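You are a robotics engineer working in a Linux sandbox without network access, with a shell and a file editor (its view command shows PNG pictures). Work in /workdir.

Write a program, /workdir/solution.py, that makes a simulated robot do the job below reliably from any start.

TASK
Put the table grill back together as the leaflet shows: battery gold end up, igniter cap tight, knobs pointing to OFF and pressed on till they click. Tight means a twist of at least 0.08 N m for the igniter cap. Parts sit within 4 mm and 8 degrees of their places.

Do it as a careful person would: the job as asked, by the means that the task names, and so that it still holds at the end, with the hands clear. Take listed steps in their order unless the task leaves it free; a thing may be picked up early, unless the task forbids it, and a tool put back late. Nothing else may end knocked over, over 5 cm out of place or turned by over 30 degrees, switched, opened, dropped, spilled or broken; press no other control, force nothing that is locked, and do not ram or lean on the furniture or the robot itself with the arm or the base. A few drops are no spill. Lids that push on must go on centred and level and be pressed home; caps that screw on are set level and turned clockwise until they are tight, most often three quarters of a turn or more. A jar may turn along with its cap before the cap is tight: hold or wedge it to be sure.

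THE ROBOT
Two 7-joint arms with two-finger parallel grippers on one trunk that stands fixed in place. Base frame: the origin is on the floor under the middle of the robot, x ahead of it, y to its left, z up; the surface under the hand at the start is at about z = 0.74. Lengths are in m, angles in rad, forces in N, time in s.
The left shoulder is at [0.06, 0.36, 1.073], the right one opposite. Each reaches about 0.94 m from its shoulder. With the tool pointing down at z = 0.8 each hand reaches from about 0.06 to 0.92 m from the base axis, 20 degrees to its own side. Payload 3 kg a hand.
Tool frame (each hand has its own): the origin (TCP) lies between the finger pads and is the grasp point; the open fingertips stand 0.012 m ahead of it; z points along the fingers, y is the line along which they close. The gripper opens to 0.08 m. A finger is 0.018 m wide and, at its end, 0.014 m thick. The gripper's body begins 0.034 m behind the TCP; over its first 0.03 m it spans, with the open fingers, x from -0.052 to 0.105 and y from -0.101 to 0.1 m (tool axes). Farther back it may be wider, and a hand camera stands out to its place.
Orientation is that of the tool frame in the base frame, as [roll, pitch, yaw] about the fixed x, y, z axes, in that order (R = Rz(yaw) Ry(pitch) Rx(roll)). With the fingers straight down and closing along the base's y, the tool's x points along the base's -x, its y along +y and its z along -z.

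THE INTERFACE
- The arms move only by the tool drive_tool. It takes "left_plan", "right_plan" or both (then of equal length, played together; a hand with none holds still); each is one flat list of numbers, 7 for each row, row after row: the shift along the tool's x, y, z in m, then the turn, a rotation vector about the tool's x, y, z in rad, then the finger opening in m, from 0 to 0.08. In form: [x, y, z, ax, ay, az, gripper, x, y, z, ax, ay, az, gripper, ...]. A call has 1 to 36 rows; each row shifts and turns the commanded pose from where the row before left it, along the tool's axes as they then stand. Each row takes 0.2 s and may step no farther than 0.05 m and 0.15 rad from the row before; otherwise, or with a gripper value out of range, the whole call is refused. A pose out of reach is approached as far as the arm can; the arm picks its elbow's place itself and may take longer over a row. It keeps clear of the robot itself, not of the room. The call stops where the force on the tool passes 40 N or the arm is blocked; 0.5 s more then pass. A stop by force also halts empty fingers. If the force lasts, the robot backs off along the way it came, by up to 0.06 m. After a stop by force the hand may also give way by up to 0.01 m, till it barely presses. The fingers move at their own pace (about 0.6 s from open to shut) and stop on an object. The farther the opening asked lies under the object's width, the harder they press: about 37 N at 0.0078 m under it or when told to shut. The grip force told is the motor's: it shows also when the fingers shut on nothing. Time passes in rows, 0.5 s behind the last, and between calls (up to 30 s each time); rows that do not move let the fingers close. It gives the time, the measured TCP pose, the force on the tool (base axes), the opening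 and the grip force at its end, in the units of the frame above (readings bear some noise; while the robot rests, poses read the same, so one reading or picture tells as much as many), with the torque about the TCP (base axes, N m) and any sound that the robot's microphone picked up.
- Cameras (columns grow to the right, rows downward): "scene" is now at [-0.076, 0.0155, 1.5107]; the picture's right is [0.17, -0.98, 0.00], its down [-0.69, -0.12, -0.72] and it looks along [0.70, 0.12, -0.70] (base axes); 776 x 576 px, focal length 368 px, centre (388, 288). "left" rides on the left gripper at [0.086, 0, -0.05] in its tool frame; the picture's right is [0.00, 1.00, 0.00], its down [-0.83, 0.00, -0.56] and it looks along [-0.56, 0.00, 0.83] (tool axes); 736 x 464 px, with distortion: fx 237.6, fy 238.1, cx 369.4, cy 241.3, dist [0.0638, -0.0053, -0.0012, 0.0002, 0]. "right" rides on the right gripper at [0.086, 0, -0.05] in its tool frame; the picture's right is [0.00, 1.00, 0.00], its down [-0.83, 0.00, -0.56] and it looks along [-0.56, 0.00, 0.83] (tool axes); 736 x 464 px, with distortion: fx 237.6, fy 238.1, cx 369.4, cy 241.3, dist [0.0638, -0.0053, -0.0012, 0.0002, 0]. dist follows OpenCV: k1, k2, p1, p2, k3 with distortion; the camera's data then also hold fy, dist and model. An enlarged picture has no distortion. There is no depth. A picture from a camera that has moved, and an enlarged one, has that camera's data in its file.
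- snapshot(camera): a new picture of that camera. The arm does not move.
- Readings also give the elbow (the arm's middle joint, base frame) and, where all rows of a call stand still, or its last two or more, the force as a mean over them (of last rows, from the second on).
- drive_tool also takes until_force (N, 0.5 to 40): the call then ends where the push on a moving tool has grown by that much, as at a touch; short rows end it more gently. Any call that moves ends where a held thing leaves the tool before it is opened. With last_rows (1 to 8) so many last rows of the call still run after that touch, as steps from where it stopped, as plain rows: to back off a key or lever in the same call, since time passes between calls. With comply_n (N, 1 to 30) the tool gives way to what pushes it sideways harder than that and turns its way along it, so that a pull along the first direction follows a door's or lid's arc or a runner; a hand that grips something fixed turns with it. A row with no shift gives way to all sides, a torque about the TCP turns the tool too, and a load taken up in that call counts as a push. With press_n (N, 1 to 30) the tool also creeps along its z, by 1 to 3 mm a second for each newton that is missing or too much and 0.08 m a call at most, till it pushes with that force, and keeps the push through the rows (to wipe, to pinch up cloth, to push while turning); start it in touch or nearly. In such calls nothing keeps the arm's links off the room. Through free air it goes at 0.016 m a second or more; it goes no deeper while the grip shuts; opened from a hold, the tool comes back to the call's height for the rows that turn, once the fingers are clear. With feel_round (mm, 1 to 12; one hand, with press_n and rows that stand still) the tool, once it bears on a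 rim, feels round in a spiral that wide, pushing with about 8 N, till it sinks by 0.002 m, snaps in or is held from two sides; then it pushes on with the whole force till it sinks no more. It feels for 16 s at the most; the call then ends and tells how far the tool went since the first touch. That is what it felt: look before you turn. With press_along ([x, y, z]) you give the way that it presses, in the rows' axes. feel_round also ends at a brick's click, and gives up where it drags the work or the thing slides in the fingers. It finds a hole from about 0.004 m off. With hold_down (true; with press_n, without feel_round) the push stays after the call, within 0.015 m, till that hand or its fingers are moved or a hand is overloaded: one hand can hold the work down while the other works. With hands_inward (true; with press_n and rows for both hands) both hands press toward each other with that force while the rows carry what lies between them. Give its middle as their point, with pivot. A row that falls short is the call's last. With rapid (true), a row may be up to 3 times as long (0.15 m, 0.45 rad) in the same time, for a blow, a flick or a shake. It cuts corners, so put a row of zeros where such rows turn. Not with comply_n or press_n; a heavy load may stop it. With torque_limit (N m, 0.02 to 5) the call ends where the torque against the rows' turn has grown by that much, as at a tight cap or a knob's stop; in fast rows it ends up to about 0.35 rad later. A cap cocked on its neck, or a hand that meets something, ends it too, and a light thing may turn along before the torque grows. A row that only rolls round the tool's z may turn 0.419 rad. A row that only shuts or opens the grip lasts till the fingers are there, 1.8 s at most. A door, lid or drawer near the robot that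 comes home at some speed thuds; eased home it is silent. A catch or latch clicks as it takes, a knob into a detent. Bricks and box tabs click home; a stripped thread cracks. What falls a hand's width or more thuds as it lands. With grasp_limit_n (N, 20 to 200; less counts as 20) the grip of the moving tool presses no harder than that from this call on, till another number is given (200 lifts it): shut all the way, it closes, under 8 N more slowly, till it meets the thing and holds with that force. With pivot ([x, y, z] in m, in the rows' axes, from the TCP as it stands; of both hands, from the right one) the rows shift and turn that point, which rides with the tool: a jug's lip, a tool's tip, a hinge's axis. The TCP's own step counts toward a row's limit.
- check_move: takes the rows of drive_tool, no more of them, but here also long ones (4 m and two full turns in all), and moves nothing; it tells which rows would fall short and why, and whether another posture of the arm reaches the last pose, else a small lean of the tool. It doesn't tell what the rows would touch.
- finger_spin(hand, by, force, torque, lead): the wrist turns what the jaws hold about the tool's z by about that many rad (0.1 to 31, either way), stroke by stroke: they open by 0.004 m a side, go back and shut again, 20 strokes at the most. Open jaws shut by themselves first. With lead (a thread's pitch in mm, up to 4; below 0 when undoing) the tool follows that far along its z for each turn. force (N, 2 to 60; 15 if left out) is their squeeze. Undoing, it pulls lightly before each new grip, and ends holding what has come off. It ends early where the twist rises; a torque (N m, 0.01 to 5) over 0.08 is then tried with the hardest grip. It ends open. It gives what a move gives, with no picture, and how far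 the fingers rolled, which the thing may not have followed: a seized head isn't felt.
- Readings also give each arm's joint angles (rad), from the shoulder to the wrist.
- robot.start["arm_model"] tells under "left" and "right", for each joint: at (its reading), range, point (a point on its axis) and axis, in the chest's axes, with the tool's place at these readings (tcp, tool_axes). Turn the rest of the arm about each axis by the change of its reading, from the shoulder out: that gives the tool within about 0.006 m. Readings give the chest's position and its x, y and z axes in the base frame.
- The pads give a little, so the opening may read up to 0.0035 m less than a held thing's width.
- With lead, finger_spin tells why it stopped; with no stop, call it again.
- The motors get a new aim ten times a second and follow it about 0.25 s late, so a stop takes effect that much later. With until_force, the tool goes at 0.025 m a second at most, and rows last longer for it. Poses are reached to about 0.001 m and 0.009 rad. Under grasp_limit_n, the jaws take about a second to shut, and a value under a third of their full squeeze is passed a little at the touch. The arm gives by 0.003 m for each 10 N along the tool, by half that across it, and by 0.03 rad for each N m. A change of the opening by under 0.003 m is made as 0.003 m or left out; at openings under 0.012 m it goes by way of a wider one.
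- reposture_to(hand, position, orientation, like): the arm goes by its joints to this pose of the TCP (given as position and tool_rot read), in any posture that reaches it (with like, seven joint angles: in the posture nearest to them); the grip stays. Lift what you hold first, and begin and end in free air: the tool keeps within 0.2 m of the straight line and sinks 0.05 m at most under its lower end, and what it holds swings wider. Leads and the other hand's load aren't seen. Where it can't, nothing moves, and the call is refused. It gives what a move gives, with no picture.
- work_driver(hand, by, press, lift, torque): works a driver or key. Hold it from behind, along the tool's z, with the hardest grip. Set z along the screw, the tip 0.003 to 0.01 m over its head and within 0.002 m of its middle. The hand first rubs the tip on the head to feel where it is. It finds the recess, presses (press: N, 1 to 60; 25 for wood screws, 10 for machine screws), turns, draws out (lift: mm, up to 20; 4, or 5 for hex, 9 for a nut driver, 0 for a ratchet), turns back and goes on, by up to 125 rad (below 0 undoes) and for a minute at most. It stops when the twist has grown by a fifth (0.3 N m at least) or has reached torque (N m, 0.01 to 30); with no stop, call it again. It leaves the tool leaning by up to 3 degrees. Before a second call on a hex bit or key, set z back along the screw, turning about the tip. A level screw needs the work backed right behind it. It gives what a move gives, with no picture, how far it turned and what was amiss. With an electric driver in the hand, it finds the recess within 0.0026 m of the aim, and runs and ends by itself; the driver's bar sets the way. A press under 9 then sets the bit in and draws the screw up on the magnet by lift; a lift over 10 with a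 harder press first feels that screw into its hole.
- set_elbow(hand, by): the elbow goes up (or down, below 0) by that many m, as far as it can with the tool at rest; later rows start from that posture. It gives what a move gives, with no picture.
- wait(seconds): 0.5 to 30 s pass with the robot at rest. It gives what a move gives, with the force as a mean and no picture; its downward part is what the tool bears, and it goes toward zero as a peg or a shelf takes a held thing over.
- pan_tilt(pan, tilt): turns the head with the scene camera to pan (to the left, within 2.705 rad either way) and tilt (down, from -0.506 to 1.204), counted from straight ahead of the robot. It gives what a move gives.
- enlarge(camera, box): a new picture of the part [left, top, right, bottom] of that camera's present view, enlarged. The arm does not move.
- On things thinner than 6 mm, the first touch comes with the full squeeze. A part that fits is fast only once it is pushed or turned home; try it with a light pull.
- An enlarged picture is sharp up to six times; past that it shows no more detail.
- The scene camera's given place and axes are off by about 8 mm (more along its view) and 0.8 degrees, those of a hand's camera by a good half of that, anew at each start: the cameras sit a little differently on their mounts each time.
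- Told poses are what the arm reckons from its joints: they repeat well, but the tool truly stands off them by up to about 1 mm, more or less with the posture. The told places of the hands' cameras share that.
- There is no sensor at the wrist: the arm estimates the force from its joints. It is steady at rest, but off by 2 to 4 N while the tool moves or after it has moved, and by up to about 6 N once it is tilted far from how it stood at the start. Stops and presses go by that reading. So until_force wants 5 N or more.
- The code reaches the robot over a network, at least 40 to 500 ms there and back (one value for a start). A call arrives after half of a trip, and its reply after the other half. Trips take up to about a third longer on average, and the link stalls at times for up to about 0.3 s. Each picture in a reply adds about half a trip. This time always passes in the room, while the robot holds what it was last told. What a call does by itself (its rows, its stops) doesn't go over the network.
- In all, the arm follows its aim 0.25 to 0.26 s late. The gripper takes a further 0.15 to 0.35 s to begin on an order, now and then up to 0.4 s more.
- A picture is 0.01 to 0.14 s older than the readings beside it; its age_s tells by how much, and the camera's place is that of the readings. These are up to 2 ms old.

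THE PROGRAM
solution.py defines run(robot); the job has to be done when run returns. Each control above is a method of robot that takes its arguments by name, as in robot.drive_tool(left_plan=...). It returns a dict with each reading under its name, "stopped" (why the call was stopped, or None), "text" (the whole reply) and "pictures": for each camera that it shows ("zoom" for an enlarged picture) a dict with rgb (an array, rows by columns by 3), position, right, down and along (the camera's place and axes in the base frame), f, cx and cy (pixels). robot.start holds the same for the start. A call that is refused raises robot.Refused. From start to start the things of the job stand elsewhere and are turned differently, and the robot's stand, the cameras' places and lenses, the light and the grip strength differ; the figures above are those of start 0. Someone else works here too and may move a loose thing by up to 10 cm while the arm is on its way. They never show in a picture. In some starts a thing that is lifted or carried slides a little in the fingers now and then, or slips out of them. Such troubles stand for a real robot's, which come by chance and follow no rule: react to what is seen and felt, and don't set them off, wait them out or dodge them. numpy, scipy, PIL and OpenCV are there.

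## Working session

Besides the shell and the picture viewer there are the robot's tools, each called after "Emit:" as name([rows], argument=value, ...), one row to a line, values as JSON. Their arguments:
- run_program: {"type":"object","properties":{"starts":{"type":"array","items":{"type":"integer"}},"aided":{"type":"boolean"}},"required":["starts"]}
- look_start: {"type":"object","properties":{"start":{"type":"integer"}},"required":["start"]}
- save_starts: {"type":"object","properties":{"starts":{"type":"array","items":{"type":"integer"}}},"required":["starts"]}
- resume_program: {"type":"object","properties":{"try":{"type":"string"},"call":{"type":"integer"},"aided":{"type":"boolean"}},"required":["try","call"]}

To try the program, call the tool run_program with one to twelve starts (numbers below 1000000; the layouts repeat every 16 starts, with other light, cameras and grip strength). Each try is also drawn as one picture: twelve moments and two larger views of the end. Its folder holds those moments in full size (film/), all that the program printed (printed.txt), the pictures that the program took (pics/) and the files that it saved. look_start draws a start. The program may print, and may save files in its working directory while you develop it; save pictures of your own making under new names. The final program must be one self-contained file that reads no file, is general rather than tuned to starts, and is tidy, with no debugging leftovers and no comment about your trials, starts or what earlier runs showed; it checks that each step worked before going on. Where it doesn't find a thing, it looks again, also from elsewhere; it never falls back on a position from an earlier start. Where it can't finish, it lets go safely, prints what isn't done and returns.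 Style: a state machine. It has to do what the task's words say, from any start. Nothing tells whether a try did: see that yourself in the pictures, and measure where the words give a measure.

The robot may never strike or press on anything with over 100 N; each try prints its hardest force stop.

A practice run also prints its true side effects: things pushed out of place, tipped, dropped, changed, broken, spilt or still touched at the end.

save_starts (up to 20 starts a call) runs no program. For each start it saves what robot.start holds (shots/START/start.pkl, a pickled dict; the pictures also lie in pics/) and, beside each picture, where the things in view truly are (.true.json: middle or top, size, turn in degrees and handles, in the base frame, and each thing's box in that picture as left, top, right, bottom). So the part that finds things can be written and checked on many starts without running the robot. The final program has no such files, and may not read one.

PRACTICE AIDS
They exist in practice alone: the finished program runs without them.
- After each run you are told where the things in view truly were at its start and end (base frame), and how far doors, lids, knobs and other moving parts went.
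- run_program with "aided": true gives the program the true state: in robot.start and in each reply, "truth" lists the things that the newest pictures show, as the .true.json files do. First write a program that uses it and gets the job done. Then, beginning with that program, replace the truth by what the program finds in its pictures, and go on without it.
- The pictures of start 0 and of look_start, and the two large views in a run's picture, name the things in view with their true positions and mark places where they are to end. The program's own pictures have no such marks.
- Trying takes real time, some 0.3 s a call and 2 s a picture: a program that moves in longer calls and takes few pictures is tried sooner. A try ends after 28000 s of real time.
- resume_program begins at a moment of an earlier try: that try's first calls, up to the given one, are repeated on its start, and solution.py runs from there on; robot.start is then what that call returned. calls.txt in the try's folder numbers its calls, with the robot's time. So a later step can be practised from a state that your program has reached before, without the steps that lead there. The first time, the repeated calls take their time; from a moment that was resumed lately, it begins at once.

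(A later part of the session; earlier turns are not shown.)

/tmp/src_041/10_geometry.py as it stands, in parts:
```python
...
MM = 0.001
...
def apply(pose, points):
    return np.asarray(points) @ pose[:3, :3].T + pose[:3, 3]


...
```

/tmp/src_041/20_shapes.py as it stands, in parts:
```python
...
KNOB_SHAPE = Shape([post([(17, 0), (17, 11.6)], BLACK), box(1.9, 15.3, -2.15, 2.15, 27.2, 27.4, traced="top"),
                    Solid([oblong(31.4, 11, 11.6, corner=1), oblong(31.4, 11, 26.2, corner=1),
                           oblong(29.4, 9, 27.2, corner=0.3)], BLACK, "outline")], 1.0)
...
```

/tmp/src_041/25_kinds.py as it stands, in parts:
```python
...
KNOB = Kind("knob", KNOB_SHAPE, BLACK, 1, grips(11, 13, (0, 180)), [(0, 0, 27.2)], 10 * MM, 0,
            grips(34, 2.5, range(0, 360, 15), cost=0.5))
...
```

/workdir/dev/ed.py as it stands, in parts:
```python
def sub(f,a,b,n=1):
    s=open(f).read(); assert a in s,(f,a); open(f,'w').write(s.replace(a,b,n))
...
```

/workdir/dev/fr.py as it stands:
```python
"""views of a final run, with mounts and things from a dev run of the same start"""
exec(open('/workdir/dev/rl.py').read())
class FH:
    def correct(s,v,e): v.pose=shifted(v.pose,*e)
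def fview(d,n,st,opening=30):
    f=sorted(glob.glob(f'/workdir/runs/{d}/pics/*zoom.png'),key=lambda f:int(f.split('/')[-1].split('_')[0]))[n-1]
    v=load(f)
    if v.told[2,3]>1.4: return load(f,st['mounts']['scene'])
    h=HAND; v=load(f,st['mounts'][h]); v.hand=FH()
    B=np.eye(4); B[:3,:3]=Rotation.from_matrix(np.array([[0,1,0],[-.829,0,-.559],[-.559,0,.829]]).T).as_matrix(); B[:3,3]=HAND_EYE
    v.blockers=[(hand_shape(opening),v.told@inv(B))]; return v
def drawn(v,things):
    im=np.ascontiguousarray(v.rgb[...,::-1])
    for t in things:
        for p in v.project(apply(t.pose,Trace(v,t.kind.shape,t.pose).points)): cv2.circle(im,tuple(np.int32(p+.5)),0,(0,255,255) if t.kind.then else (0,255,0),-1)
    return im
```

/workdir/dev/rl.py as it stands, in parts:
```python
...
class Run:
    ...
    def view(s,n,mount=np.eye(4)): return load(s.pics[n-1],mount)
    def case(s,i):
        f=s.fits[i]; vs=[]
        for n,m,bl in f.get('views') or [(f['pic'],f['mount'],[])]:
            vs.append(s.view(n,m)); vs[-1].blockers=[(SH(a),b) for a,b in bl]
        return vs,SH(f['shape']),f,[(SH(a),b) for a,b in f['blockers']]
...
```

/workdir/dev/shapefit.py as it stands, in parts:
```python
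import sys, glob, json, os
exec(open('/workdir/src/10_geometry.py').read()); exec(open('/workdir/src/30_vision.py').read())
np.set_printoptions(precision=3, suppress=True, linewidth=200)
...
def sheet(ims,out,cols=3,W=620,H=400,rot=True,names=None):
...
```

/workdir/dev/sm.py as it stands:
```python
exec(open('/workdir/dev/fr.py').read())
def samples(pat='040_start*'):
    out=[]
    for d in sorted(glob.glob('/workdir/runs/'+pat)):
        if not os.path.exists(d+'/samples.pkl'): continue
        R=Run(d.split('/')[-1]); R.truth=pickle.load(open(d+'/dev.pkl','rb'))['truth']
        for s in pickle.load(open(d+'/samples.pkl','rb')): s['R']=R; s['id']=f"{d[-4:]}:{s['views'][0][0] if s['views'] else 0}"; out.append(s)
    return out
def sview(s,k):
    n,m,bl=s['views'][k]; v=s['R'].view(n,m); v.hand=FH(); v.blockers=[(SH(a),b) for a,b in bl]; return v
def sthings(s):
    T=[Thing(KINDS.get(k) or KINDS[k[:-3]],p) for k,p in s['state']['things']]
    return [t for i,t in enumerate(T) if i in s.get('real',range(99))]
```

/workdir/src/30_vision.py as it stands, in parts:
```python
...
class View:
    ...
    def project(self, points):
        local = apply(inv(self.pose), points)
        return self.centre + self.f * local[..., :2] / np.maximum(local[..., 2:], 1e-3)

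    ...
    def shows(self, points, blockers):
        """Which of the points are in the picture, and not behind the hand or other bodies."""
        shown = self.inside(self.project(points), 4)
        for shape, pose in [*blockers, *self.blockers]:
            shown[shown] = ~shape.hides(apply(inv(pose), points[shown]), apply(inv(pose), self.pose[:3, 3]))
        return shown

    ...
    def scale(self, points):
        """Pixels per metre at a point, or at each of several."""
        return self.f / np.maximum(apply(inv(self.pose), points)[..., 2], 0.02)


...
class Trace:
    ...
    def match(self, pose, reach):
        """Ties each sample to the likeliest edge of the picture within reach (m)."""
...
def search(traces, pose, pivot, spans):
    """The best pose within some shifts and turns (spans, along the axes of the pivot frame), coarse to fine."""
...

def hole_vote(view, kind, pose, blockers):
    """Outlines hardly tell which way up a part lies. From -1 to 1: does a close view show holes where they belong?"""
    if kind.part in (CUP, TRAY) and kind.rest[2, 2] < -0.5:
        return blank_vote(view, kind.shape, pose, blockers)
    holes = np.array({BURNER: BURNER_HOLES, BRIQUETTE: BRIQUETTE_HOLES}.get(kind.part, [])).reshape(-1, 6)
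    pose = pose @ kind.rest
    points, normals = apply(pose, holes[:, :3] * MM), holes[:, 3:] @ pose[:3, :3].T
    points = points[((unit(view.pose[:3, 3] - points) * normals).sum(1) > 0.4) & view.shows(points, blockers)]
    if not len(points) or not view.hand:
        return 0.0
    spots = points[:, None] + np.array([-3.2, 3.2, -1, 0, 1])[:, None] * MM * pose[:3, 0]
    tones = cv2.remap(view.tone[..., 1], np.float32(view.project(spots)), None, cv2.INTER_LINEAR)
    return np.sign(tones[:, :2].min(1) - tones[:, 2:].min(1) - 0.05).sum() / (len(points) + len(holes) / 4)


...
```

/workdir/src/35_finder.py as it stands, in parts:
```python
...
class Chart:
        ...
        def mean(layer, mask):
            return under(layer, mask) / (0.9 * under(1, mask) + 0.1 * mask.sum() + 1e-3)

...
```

View /workdir/pics/t.png

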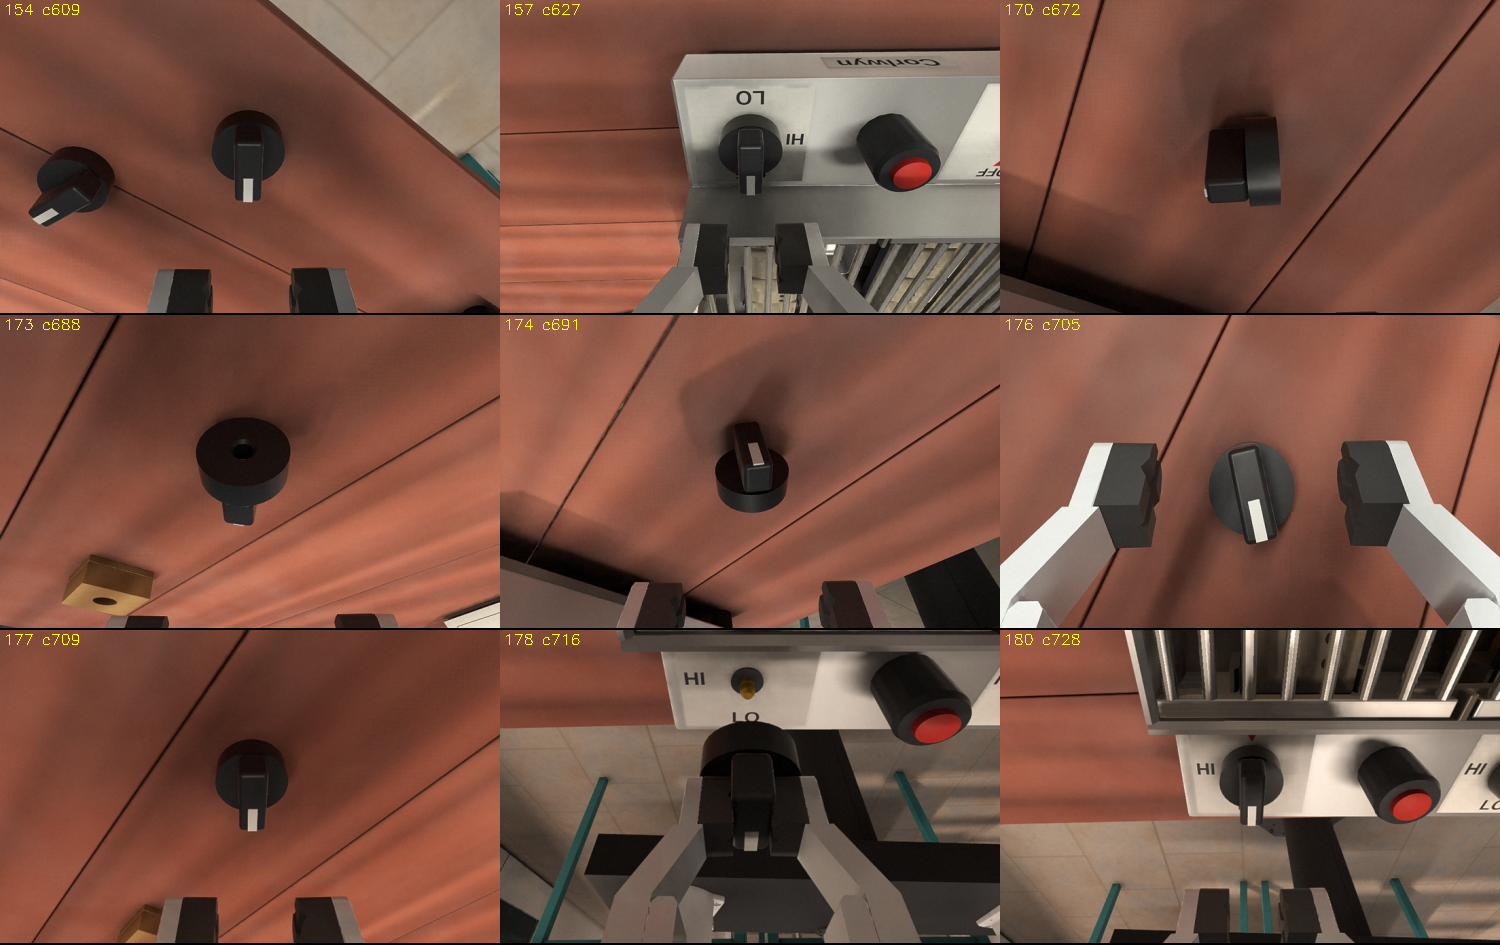

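```bash
cd /workdir; cat dev/lib.py dev/ed.py; cp -r src /tmp/src_044
python3 - <<'E'
exec(open('/workdir/dev/ed.py').read())
sub('src/30_vision.py','''def hole_vote(view, kind, pose, blockers):
    """Outlines hardly tell which way up a part lies. From -1 to 1: does a close view show holes where they belong?"""
''','''def pointer_vote(view, pose, blockers):
    """From -1 to 1: does the white stripe of a knob show at the end where it belongs, or at the other?"""
    ends = np.array([-13, -11, -9, -7, -5, 5, 7, 9, 11, 13])
    spots = apply(pose, np.array([[(x, y, 27.6) for y in (-4, 4, -1, 0, 1)] for x in ends]) * MM)
    tones = cv2.remap(view.tone[..., 1], np.float32(view.project(spots)), None, cv2.INTER_LINEAR)
    white = (tones[:, 2:].max(1) - tones[:, :2].max(1) > 0.2) & view.shows(spots[:, 3], [*blockers, (KNOB_SHAPE, pose)])
    return 2 * np.mean(white * np.sign(ends))


def hole_vote(view, kind, pose, blockers):
    """Outlines hardly tell which way round a part lies. From -1 to 1: do its holes or marks show where they belong?"""
    if kind.part is KNOB:
        return pointer_vote(view, pose @ kind.rest, blockers)
''')
E
cat > dev/t_knob.py <<'E'
exec(open('/workdir/dev/sm.py').read())
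import collections
out=collections.defaultdict(list)
for d in sorted(glob.glob('/workdir/runs/0[2-4]*')):
    if not os.path.exists(d+'/dev.pkl') or d.split('/')[-1][:3]<'027': continue
    try: R=Run(d.split('/')[-1])
    except Exception as e: continue
    row=[]
    for i,f in enumerate(R.fits):
        if isinstance(f['shape'],str) and f['shape'].startswith('knob') and f['support']>0.55:
            try: vs,sh,f,bl=R.case(i)
            except Exception as e: continue
            v=hole_vote(vs[-1],KINDS[f['shape']],f['pose'],bl)
            out[f['shape']].append(v)
            if v<0.9: row.append(f"{i}/{f['pic']}{f['shape'][4:]}:{v:.1f}(s{f['support']:.2f} z{f['pose'][2,3]-.74:.2f})")
    if row: print(R.name,*row,flush=True)
print({k:(len(v),np.mean(v).round(2)) for k,v in out.items()})
E
timeout 560 python3 dev/t_knob.py
```

```text
import os; os.environ['OMP_NUM_THREADS']='1'
exec(open('/workdir/dev/shapefit.py').read())
for f in sorted(glob.glob('/workdir/src/*.py')): exec(compile(open(f).read(),f,'exec'))
import time
NAMES={'table grill':GRILL,'grease cup':CUP,'burner tube':BURNER,'briquette tray':TRAY,'cooking grate':GRATE,'ceramic briquette':BRIQUETTE}
def truths(T): return [Thing(NAMES[t['name']],frame(t['centre'][:2]+[.74],(t['yaw']+90)*DEG)) for t in T if t['name'] in NAMES]
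def sub(f,a,b,n=1):
    s=open(f).read(); assert a in s,(f,a); open(f,'w').write(s.replace(a,b,n))
def cut(f,a,b,new):
    """replace from the start of a up to (not including) b"""
    s=open(f).read(); i=s.index(a); j=s.index(b,i+1) if b else len(s); open(f,'w').write(s[:i]+new+s[j:])
027_start52 144/85:0.0(s0.95 z-0.00) 206/111:0.2(s0.93 z-0.00)
027_start55 183/116:0.0(s0.94 z-0.00)
027_start56 85/51:0.8(s0.96 z-0.00) 208/108:0.8(s0.95 z-0.00)
027_start57 30/21:0.8(s0.94 z-0.00) 153/95:0.0(s0.91 z-0.00) 245/145:0.8(s0.91 z0.10)
027_start58 187/115:0.0(s0.97 z-0.00) 194/120:0.6(s0.98 z0.10)
027_start60 211/109:0.0(s0.94 z-0.00) 219/113:0.8(s0.93 z-0.00)
027_start61 236/120:0.8(s0.92 z0.10) 242/124:0.6(s0.88 z0.11)
027_start62 26/21:0.0(s0.93 z-0.00) 71/67:0.0(s0.61 z0.00) 175/115:0.4(s0.90 z-0.00)
027_start63 215/124:0.0(s0.91 z-0.00)
028_start44 68/39:0.0(s0.97 z0.00) 84/49:0.0(s0.94 z-0.00) 85/49:0.0(s0.95 z0.00) 96/56:0.0(s0.98 z-0.00) 116/69:0.0(s0.98 z-0.00) 117/69:0.0(s0.95 z-0.00) 184/102:0.0(s0.96 z-0.00) 193/109:0.0(s0.96 z-0.00) 198/113:0.0(s0.96 z-0.00) 200/113:0.0(s0.93 z-0.00) 201/114:0.0(s0.98 z0.11) 204/116:0.0(s0.91 z0.06) 205/117:0.0(s0.95 z0.00) 207/118:0.0(s0.96 z0.11) 210/120:0.0(s0.96 z0.06) 212/121:0.0(s0.82 z0.06) 213/121:0.0(s0.84 z0.06) 214/121:0.0(s0.84 z0.06)
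029_start5121 110/82:0.2(s0.94 z-0.00)
029_start5123 93/59:0.0(s0.96 z-0.00)
029_start5128 192/121:0.0(s0.91 z-0.00) 282/171:0.8(s0.91 z0.00)
029_start5129 138/115:0.6(s0.92 z-0.00) 246/185:0.8(s0.95 z-0.00) 295/210:0.0(s0.93 z-0.00)
029_start5130 44/30:0.0(s0.84 z-0.00)
029_start5133 259/158:0.8(s0.96 z0.11)
029_start5135 155/106:0.0(s0.98 z-0.00)
031_start65 244/135:0.0(s0.92 z-0.00) 256/145:0.8(s0.97 z0.10) 262/149:0.0(s0.99 z0.11)
031_start74 270/153:0.0(s0.94 z-0.00) 277/158:0.8(s0.98 z0.11)
031_start76 34/26:0.0(s0.91 z-0.00)
031_start78 121/71:0.0(s0.96 z-0.00) 230/131:0.0(s0.97 z-0.00) 234/134:0.0(s0.93 z0.00)
031_start79 216/123:0.6(s0.92 z-0.00)
031_start80 222/136:0.6(s0.93 z0.10) 228/140:0.2(s0.94 z0.10)
031_start81 101/70:0.8(s0.92 z0.00) 205/118:0.0(s0.91 z0.00) 221/130:0.8(s0.96 z0.10)
031_start83 92/52:0.0(s0.90 z0.00) 214/110:0.8(s0.92 z0.10)
031_start84 201/110:0.2(s0.88 z-0.00)
032_start110 100/66:0.0(s0.94 z-0.00) 104/69:0.8(s0.92 z-0.00) 126/82:0.6(s0.93 z-0.00) 240/138:0.4(s0.91 z-0.00)
032_start86 80/51:0.0(s0.96 z0.00)
032_start87 194/102:0.0(s0.95 z-0.00)
032_start88 78/47:0.0(s0.67 z-0.00)
032_start89 212/124:0.4(s0.93 z0.11)
032_start90 223/132:0.0(s0.97 z-0.00) 230/137:0.8(s0.99 z0.10)
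032_start91 175/107:0.0(s0.90 z-0.00)
032_start92 40/26:0.0(s0.94 z-0.00) 247/132:0.8(s0.94 z-0.00) 256/140:0.8(s0.94 z0.11)
032_start93 217/118:0.8(s0.98 z0.11)
032_start94 118/71:0.0(s0.93 z-0.00) 256/141:0.8(s0.94 z0.10) 261/145:0.8(s0.94 z0.11)
032_start95 191/101:0.2(s0.93 z-0.00)
040_start5062 73/61:0.4(s0.90 z-0.00)
040_start5063 354/210:0.0(s0.90 z-0.00)
040_start5064 73/36:0.0(s0.90 z-0.00) 84/39:0.0(s0.83 z-0.00)
040_start5069 45/35:0.0(s0.90 z0.00) 78/44:0.4(s0.95 z-0.00)
040_start5070 155/95:0.0(s0.91 z-0.00)
040_start5071 65/36:0.0(s0.94 z-0.00) 82/39:0.2(s0.96 z-0.00) 297/178:0.6(s0.95 z-0.00)
043_start5140 240/155:0.2(s0.98 z-0.00) 247/167 -y:0.0(s0.84 z-0.00) 249/168 -y:0.0(s0.87 z-0.00) 256/174 -y:0.0(s0.89 z0.00) 257/175 -y:-1.0(s0.89 z0.04) 259/176:-1.0(s0.92 z-0.00) 260/177:-1.0(s0.82 z-0.00) 261/178:-1.0(s0.84 z0.10) 264/180:-1.0(s0.65 z0.06) 265/180:-1.0(s0.73 z0.06) 266/180:-1.0(s0.80 z0.06)
043_start5142 217/121:0.8(s0.84 z-0.00) 283/184:0.8(s0.97 z0.10)
043_start5143 155/104:0.0(s0.88 z-0.00) 323/194:0.0(s0.92 z-0.00) 371/273:0.0(s0.55 z0.06) 394/310:0.8(s0.93 z0.10) 397/312:0.0(s0.59 z0.06) 398/312:0.0(s0.59 z0.06) 399/312:0.0(s0.59 z0.06) 413/318:0.0(s0.57 z0.06) 414/318:0.0(s0.57 z0.06) 424/322:0.8(s0.88 z0.11) 427/324:0.0(s0.59 z0.06) 428/324:0.0(s0.59 z0.06) 429/324:0.0(s0.59 z0.06)
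043_start5146 262/181:0.0(s0.96 z0.00) 269/186 +y:0.0(s1.00 z0.01) 273/195 -y:0.0(s0.98 z0.00) 277/204 -y:0.0(s0.57 z0.01) 279/205 +y:0.0(s1.00 z0.00) 282/213 +y:0.0(s0.62 z0.01) 283/214 +y:0.0(s0.60 z0.01) 284/214 +y:0.0(s0.62 z0.01) 286/216 +y:0.0(s1.00 z0.00) 290/225 -y:0.0(s1.00 z0.00) 302/237 +y:0.0(s0.69 z-0.00) 305/245 +y:0.0(s0.72 z-0.00) 306/246 +y:0.0(s0.97 z0.04)
044_start5143 44/37:0.0(s0.76 z-0.00) 267/174:0.0(s0.90 z-0.00)
044_start5145 237/155:0.8(s0.88 z0.11) 248/169 -x:0.0(s0.93 z0.06) 249/170 -x:-0.2(s0.98 z-0.00) 250/171 -x:0.0(s0.93 z-0.00) 251/172 -x:0.0(s0.94 z0.03) 252/173 -x:0.0(s0.82 z-0.00) 253/174 -x:-0.8(s0.66 z-0.00) 254/175 -x:-0.8(s0.67 z0.04) 255/175 -x:-0.8(s0.67 z0.04) 258/176:-1.0(s0.65 z0.00) 259/176:-1.0(s0.91 z0.00) 260/177:-1.0(s0.90 z-0.00) 261/178:-1.0(s0.85 z0.11) 264/180:-1.0(s0.86 z0.06)
044_start5147 321/241 +y:0.0(s0.89 z0.06) 322/242 +y:0.0(s0.65 z0.00) 323/242 +y:0.0(s0.91 z-0.00) 329/247 +y:0.0(s1.00 z-0.00) 330/248 +y:0.0(s0.99 z0.02) 331/249 +y:0.0(s1.00 z-0.00) 332/250 +y:0.0(s0.90 z-0.00) 334/251 +y:-1.0(s0.85 z0.05) 335/252:-1.0(s0.91 z0.00) 336/253:-1.0(s0.88 z0.00) 337/254:-1.0(s0.88 z0.11) 339/256:-1.0(s0.88 z0.10) 342/258:-1.0(s0.78 z0.06) 343/258:-1.0(s0.80 z0.06) 344/258:-1.0(s0.80 z0.06)
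044_start5148 40/26:0.0(s0.95 z-0.00)
044_start5149 35/24:0.0(s0.97 z-0.00) 147/98:0.8(s0.97 z-0.00) 291/184:0.8(s0.95 z0.11)
{'knob': (1142, np.float64(0.89)), 'knob -y': (7, np.float64(-0.14)), 'knob +y': (17, np.float64(-0.06)), 'knob -x': (8, np.float64(-0.33))}
```

```bash
cd /workdir; cat > /tmp/a.py <<'E'
exec(open('/workdir/dev/sm.py').read())
ims=[];names=[]
for r,i in [('027_start52',144),('027_start52',206),('027_start55',183),('027_start58',187),('031_start65',262),('031_start80',228),('031_start78',234),('032_start89',212),('032_start90',223),('043_start5140',240),('029_start5135',155),('044_start5149',35)]:
    R=Run(r); vs,sh,f,bl=R.case(i); v=vs[-1]
    im=np.ascontiguousarray(v.rgb[...,::-1]); c=np.int32(v.project(apply(f['pose'],[0,0,.02]))); h=int(v.scale(f['pose'][:3,3])*.035)
    im=cv2.copyMakeBorder(im,h,h,h,h,cv2.BORDER_CONSTANT)[c[1]:c[1]+2*h,c[0]:c[0]+2*h]
    ims.append(im); names.append(f'{r[-2:]} {i}')
sheet(ims,'/workdir/pics/t.png',6,250,250,rot=False,names=names)
E
python3 /tmp/a.py
```

```text
(no output)
```

View /workdir/pics/t.png

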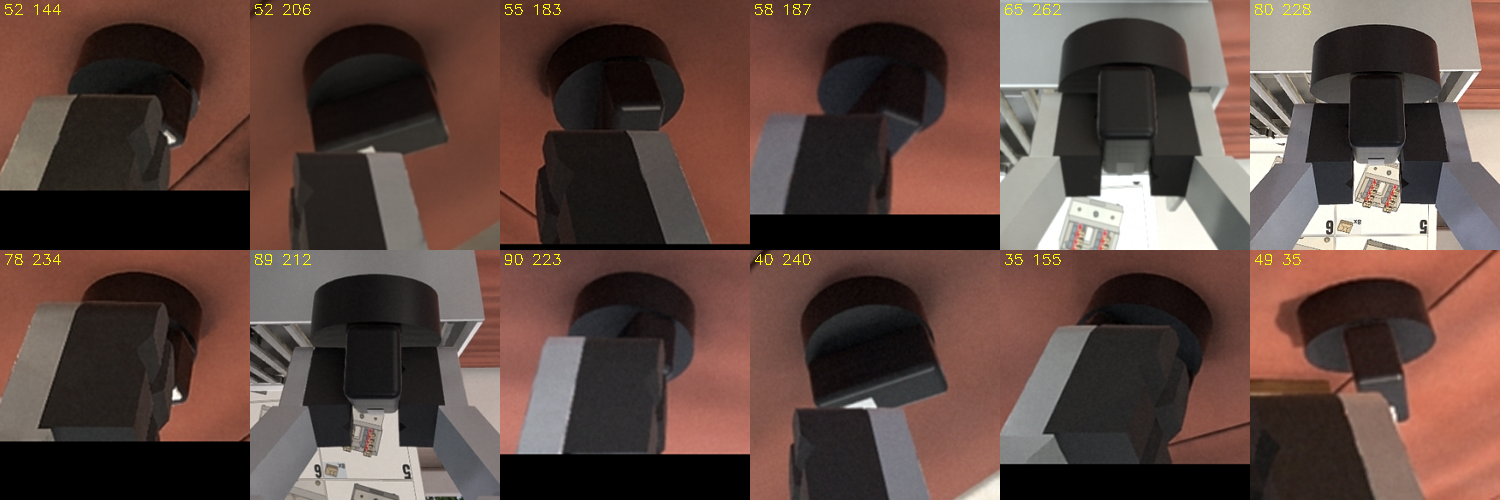

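```bash
cd /workdir; python3 - <<'E'
import glob,re,collections
c=collections.Counter()
for f in sorted(glob.glob('runs/0[2-4]*/log.txt')):
    s=open(f).read()
    for m in re.finditer(r'PRESS_KNOB_ON.*?\n(?=[A-Z])',s,re.S):
        b=m.group(0); snap=[l for l in b.split('\n') if 'snap' in l or 'click' in l]
        key=re.search(r"\{.*?\}",snap[0]).group(0) if snap and '{' in snap[0] else 'none'
        c[key]+=1
        if key=='none': print(f, [re.sub(r' e1.*','',l.strip()) for l in b.split('\n') if l.startswith('  c')][-6:])
print(c)
E
grep -A14 PRESS_KNOB runs/044_start5149/log.txt | cut -c1-220 | head -40
```

```text
runs/043_start5140/log.txt ["c714 t1858 r 10 {'press_n': 12, 'feel_round': 3} z=88.5 w=11.5 F [2.3 0.6 4.4]", "c715 t1861 r 10 {'press_n': 18} z=88.2 w=11.5 F [-2.4 -4.  17.6]", "c716 t1864 r 10 {'press_n': 30} z=87.3 w=11.5 F [-5.5 -7.4 29.9]", "c717 t1865 r 14 {'until_force': 8} z=88.3 w=11.5 F [2.4 0.3 4.2]", 'c718 t1866 r 1  z=88.3 w=17.5 F [ 2.1 -0.1  4.7]', 'c719 t1868 r 5  z=152.5 w=17.5 F [ 1.1 -0.9  1.4]']
runs/043_start5143/log.txt ["c1042 t2460 r 10 {'press_n': 12, 'feel_round': 3} z=114.0 w=11.5 F [0.3 1.6 8. ]", "c1043 t2463 r 10 {'press_n': 18} z=114.0 w=11.5 F [-3.2 -1.5 19.3]", "c1044 t2466 r 10 {'press_n': 30} z=113.8 w=11.5 F [-8.8 -3.3 31. ]", "c1045 t2467 r 14 {'until_force': 8} z=113.8 w=11.5 F [ 1.7 -0.1  1. ]", 'c1046 t2468 r 1  z=113.8 w=17.4 F [ 1.1 -0.7  0.5]', 'c1047 t2470 r 5  z=178.8 w=17.4 F [ 1.3 -0.3  0.1]']
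runs/043_start5143/log.txt ["c1169 t2810 r 10 {'press_n': 12, 'feel_round': 3} z=114.8 w=11.5 F [1.4 3.1 7.2]", "c1170 t2813 r 10 {'press_n': 18} z=114.8 w=11.5 F [-2.6  1.2 17.8]", "c1171 t2815 r 10 {'press_n': 30} z=114.7 w=11.5 F [-5.  -2.2 28.5]", "c1172 t2816 r 14 {'until_force': 8} z=114.6 w=11.5 F [1.  1.3 2.1]", 'c1173 t2818 r 1  z=114.5 w=17.4 F [0.8 1.1 0.8]', 'c1174 t2820 r 5  z=178.3 w=17.4 F [ 2.2  0.4 -0.8]']
runs/043_start5143/log.txt ["c1198 t2879 r 10 {'press_n': 12, 'feel_round': 3} z=114.2 w=11.5 F [0.3 2.7 7.3]", "c1199 t2882 r 10 {'press_n': 18} z=114.1 w=11.5 F [-1.4 -0.3 17.5]", "c1200 t2884 r 10 {'press_n': 30} z=114.1 w=11.5 F [-6.8 -4.  30.6]", "c1201 t2886 r 14 {'until_force': 8} z=114.2 w=11.5 F [1.9 0.  1.8]", 'c1202 t2887 r 1  z=114.2 w=17.4 F [4.  0.2 2.1]', 'c1203 t2889 r 5  z=179.1 w=17.4 F [ 0.8 -1.8  1.4]']
runs/043_start5143/log.txt ["c1226 t2947 r 10 {'press_n': 12, 'feel_round': 3} z=114.0 w=11.5 F [-1.  -0.4  7.7]", "c1227 t2950 r 10 {'press_n': 18} z=113.8 w=11.5 F [-3.9 -4.  16.7]", "c1228 t2952 r 10 {'press_n': 30} z=113.9 w=11.5 F [-8.7 -7.1 29.8]", "c1229 t2953 r 14 {'until_force': 8} z=113.7 w=11.5 F [3.3 0.7 0.1]", 'c1230 t2955 r 1  z=113.7 w=17.4 F [ 1.9 -0.2  0.4]', 'c1231 t2957 r 5  z=178.6 w=17.4 F [ 1.7 -2.  -2.1]']
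runs/044_start5145/log.txt ["c721 t1824 l 10 {'press_n': 8} z=88.3 w=11.2 F [-5.2  1.4  8.1]", "c722 t1826 l 10 {'press_n': 18} z=88.0 w=11.2 F [-8.7  1.6 18. ]", "c723 t1829 l 10 {'press_n': 30} z=86.8 w=11.2 F [-10.3   3.   30.1]", "c724 t1831 l 14 {'until_force': 8} z=86.8 w=11.2 F [-2.  -0.5 -0.5]", 'c725 t1832 l 1  z=86.8 w=17.2 F [-1.9 -0.6 -0.8]', 'c726 t1834 l 5  z=151.9 w=17.2 F [-2.   1.1 -1.4]']
runs/044_start5147/log.txt ["c910 t2452 r 6 {'until_force': 8} z=108.7 w=11.3 F [-1.3  0.9  2.7]", "c911 t2454 r 6 {'until_force': 8} z=100.2 w=11.3 F [-1.2 -0.4 -0.1]", "c912 t2457 r 10 {'press_n': 8} z=88.5 w=11.3 F [-2.8 -1.8  3.6]", "c913 t2459 r 10 {'press_n': 18} z=88.2 w=11.3 F [-8.8 -7.5 17.6]", "c914 t2461 r 10 {'press_n': 30} z=87.0 w=11.3 F [-5.2 -1.7  4.3]", "c915 t2465 r 14 {'until_force': 8} z=126.3 w=11.3 F [-0.7 -0.1 -0.5]"]
runs/044_start5147/log.txt ["c924 t2480 r 10 {'press_n': 12, 'feel_round': 3} z=88.3 w=11.3 F [-0.8 -0.1  2. ]", "c925 t2483 r 10 {'press_n': 18} z=87.7 w=11.3 F [-7.2 -6.5 19.1]", "c926 t2486 r 10 {'press_n': 30} z=87.1 w=11.3 F [-9.9 -9.7 29.5]", "c927 t2487 r 14 {'until_force': 8} z=88.2 w=11.3 F [ 1.4 -0.2  4.9]", 'c928 t2489 r 1  z=88.3 w=17.3 F [1.2 0.4 4.1]', 'c929 t2491 r 5  z=151.0 w=17.3 F [-0.1  0.1  0.4]']
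Counter({"{'press_n': 30}": 88, "{'press_n': 18}": 29, 'none': 8, "{'press_n': 8}": 2})
PRESS_KNOB_ON after call 687
  c688 t1539 r 6 {'until_force': 8} z=108.1 w=11.2 F [ 0.1 -1.  -0.4] e1.20 j3=0.1  right joints allow a turn about the tool's z of: [2.094, -4.189]
     err [0.8 0.1 0.3] [ 0.  1. -2.]
  c689 t1541 r 6 {'until_force': 8} z=100.2 w=11.2 F [ 0.7 -0.7 -0.2] e1.20 j3=0.1  right joints allow a turn about the tool's z of: [2.094, -4.189]
     err [-0.  -0.3  0.4] [ 0.  1. -2.]
  c690 t1544 r 10 {'press_n': 8} z=88.8 w=11.2 F [2.3 0.5 7.4] e1.19 j3=0.1  right joints allow a turn about the tool's z of: [2.094, -4.189]
  c691 t1546 r 10 {'press_n': 18} z=87.6 w=11.2 F [-2.1 -2.9 16.9] e1.19 j3=0.1  right joints allow a turn about the tool's z of: [2.094, -4.189] | heard: snap
  c692 t1548 r 1  z=87.5 w=17.4 F [ 0.6 -1.7  0.2] e1.19 j3=0.1  right joints allow a turn about the tool's z of: [2.094, -4.189]
  c693 t1550 r 5  z=142.3 w=17.4 F [-0.2 -1.6 -0.4] e1.22 j3=0.1  right joints allow a turn about the tool's z of: [2.094, -4.189]
     err [ -0.4  -0.6 -10.2] [-0.  7.  1.]
CHECK_SEAT after call 693
   fit285 pic182 grill s=0.74 mm [-0.1  0.1  0. ] deg [0.  0.  0.1]
   fit286 pic182 knob s=0.84 mm [ 0.5  0.4 -0.2] deg [-0.  -0.1 -1.2]
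   fit287 pic182 knob s=0.85 mm [ 0.4  0.2 -0. ] deg [0.9 0.1 0.6]
   fit288 pic182 knob s=0.85 mm [ 0.4  0.2 -0. ] deg [0.9 0.1 0.6]
--
PRESS_KNOB_ON after call 707
  c708 t1574 r 6 {'until_force': 8} z=107.7 w=11.2 F [2.3 1.  1.7] e1.18 j3=0.0  right joints allow a turn about the tool's z of: [1.745, -4.363]
     err [ 0.3  0.2 -0.2] [-4.  2.  3.]
  c709 t1576 r 5 {'until_force': 8} z=99.9 w=11.2 F [ 0.6 -1.   0.8] e1.17 j3=0.0  right joints allow a turn about the tool's z of: [1.745, -4.363]
     err [ 0.2  0.2 -0. ] [-4.  2.  3.]
  c710 t1579 r 10 {'press_n': 8} z=89.4 w=11.2 F [ 2.7 -2.4  7.9] e1.17 j3=0.0  right joints allow a turn about the tool's z of: [1.745, -4.363]
  c711 t1581 r 10 {'press_n': 18} z=89.3 w=11.2 F [-0.8 -4.5 18.3] e1.17 j3=0.0  right joints allow a turn about the tool's z of: [1.745, -4.363]
  c712 t1584 r 10 {'press_n': 30} z=88.0 w=11.2 F [-6.7 -8.8 30.5] e1.17 j3=0.0  right joints allow a turn about the tool's z of: [1.745, -4.363] | heard: snap
  c713 t1586 r 1  z=88.1 w=17.1 F [ 0.9 -0.2  0.9] e1.17 j3=0.0  right joints allow a turn about the tool's z of: [1.745, -4.363]
  c714 t1588 r 5  z=133.0 w=17.1 F [0.5 0.3 0.6] e1.19 j3=0.0  right joints allow a turn about the tool's z of: [1.745, -4.363]
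     err [ -0.8  -0.8 -20.1] [-1.  8.  1.]
CHECK_SEAT after call 714
   fit293 pic186 grill s=0.66 mm [-0.1  0.1  0.4] deg [0. 0. 0.]
   fit294 pic186 knob s=0.94 mm [ 0.5 -0.1  0.2] deg [-0.2 -0.2 -0.2]
  HOME ['aside 0.6 proud 0.3 turned 0.3'] drift [0.5 0.  0.7]
```

```bash
cd /workdir; python3 - <<'E'
import glob,re,collections
c=collections.defaultdict(list)
for f in sorted(glob.glob('runs/0[3-4]*/log.txt')):
    s=open(f).read()
    for m in re.finditer(r'PRESS_KNOB_ON.*?\n(?=[A-Z])',s,re.S):
        b=m.group(0); key=' '.join(re.findall(r"'press_n': (\d+)",b)); e=re.findall(r'err \[([^\]]*)\]',b)[-1].split()[2]
        c[key].append(float(e))
for k,v in c.items(): print(k,sorted(v))
# all moves with large z error and no stop
n=collections.Counter()
for f in sorted(glob.glob('runs/0[3-4]*/log.txt')):
    L=open(f).read().split('\n'); st=''
    for i,l in enumerate(L):
        if l[:1].isupper(): st=l.split()[0]
        m=re.match(r'\s+err \[([^\]]*)\]',l)
        if m and 'stopped' not in L[i-1]:
            e=[float(x) for x in m.group(1).split()]
            if abs(e[2])>5: n[st]+=1
print(n)
E
cat runs/034_start115/printed.txt; ls runs/034_start115; tail -45 runs/034_start115/calls.txt | cut -c1-200
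```

```text
8 18 30 [-20.3, -20.2, -20.1, -19.4, -19.4, -19.4, -19.1, -19.0, -18.9, -18.9, -18.6, -18.4, -18.3, -18.0, -17.9, -17.7, -17.5, -17.4, -17.3, -17.2, -17.2, -17.2, -17.0, -17.0, -16.9, -16.9, -16.9, -16.9, -16.6, -16.5, -16.5, -16.2, -16.2, -16.1, -15.7, -15.5, -15.5, -15.4, -15.3, -15.1, -15.0, -14.9, -14.4, -14.4, -14.1, -14.0, -13.5, -12.2, -0.7, 0.1]
8 18 [-11.7, -11.2, -10.3, -10.2, -10.0, -9.7, -9.3, -9.1, -8.6, -8.1, -7.9]
8 12 18 30 [-16.9, -15.2, -13.6, -13.1, -12.2, -2.3, -1.2, -0.8, -0.1, -0.1, -0.0]
8 [-4.9]
8 12 18 [-8.4]
Counter({'PRESS_KNOB_ON': 65, 'SEARCH': 63, 'CARRY': 45, 'SLIDE': 21, 'APPROACH': 4, 'CALIBRATE_SCENE': 1, 'LOOK_ROUND': 1})
carry: the burner has not arrived
approach: the burner is no longer where it was
approach: the burner is no longer where it was
approach: the burner is no longer where it was
approach: the burner is no longer where it was
approach: the burner is no longer where it was
approach: the burner is no longer where it was
approach: the burner is no longer where it was
approach: the burner is no longer where it was
grasp: the burner is not between the fingers
approach: the burner is no longer where it was
approach: the burner is no longer where it was
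The grill is put together.
calls.txt
film
film.png
pics
printed.txt
solution.py
707 1871.3 s wait
708 1871.7 s enlarge
709 1876.3 s drive_tool
710 1877.7 s wait
711 1878.2 s enlarge
712 1881.7 s drive_tool
713 1884.5 s drive_tool
714 1886.0 s drive_tool
715 1887.7 s drive_tool
716 1891.2 s drive_tool
717 1892.5 s wait
718 1892.9 s enlarge
719 1894.6 s wait
720 1895.0 s enlarge
721 1897.5 s drive_tool
722 1899.4 s drive_tool
723 1902.3 s drive_tool
724 1905.2 s drive_tool
725 1908.0 s drive_tool
726 1910.4 s drive_tool
727 1912.3 s drive_tool
728 1913.7 s wait
729 1914.1 s enlarge
730 1920.7 s drive_tool
731 1922.1 s wait
732 1922.5 s enlarge
733 1925.7 s drive_tool
734 1929.0 s drive_tool
735 1930.4 s drive_tool
736 1932.1 s drive_tool
737 1936.5 s drive_tool
738 1937.8 s wait
739 1938.3 s enlarge
740 1939.9 s wait
741 1940.3 s enlarge
742 1942.7 s drive_tool
743 1944.8 s drive_tool
744 1947.6 s drive_tool
745 1953.7 s drive_tool
746 1956.7 s drive_tool
747 1958.6 s drive_tool
748 1960.5 s drive_tool
749 1961.9 s wait
750 1962.2 s enlarge
751 1970.3 s drive_tool
```

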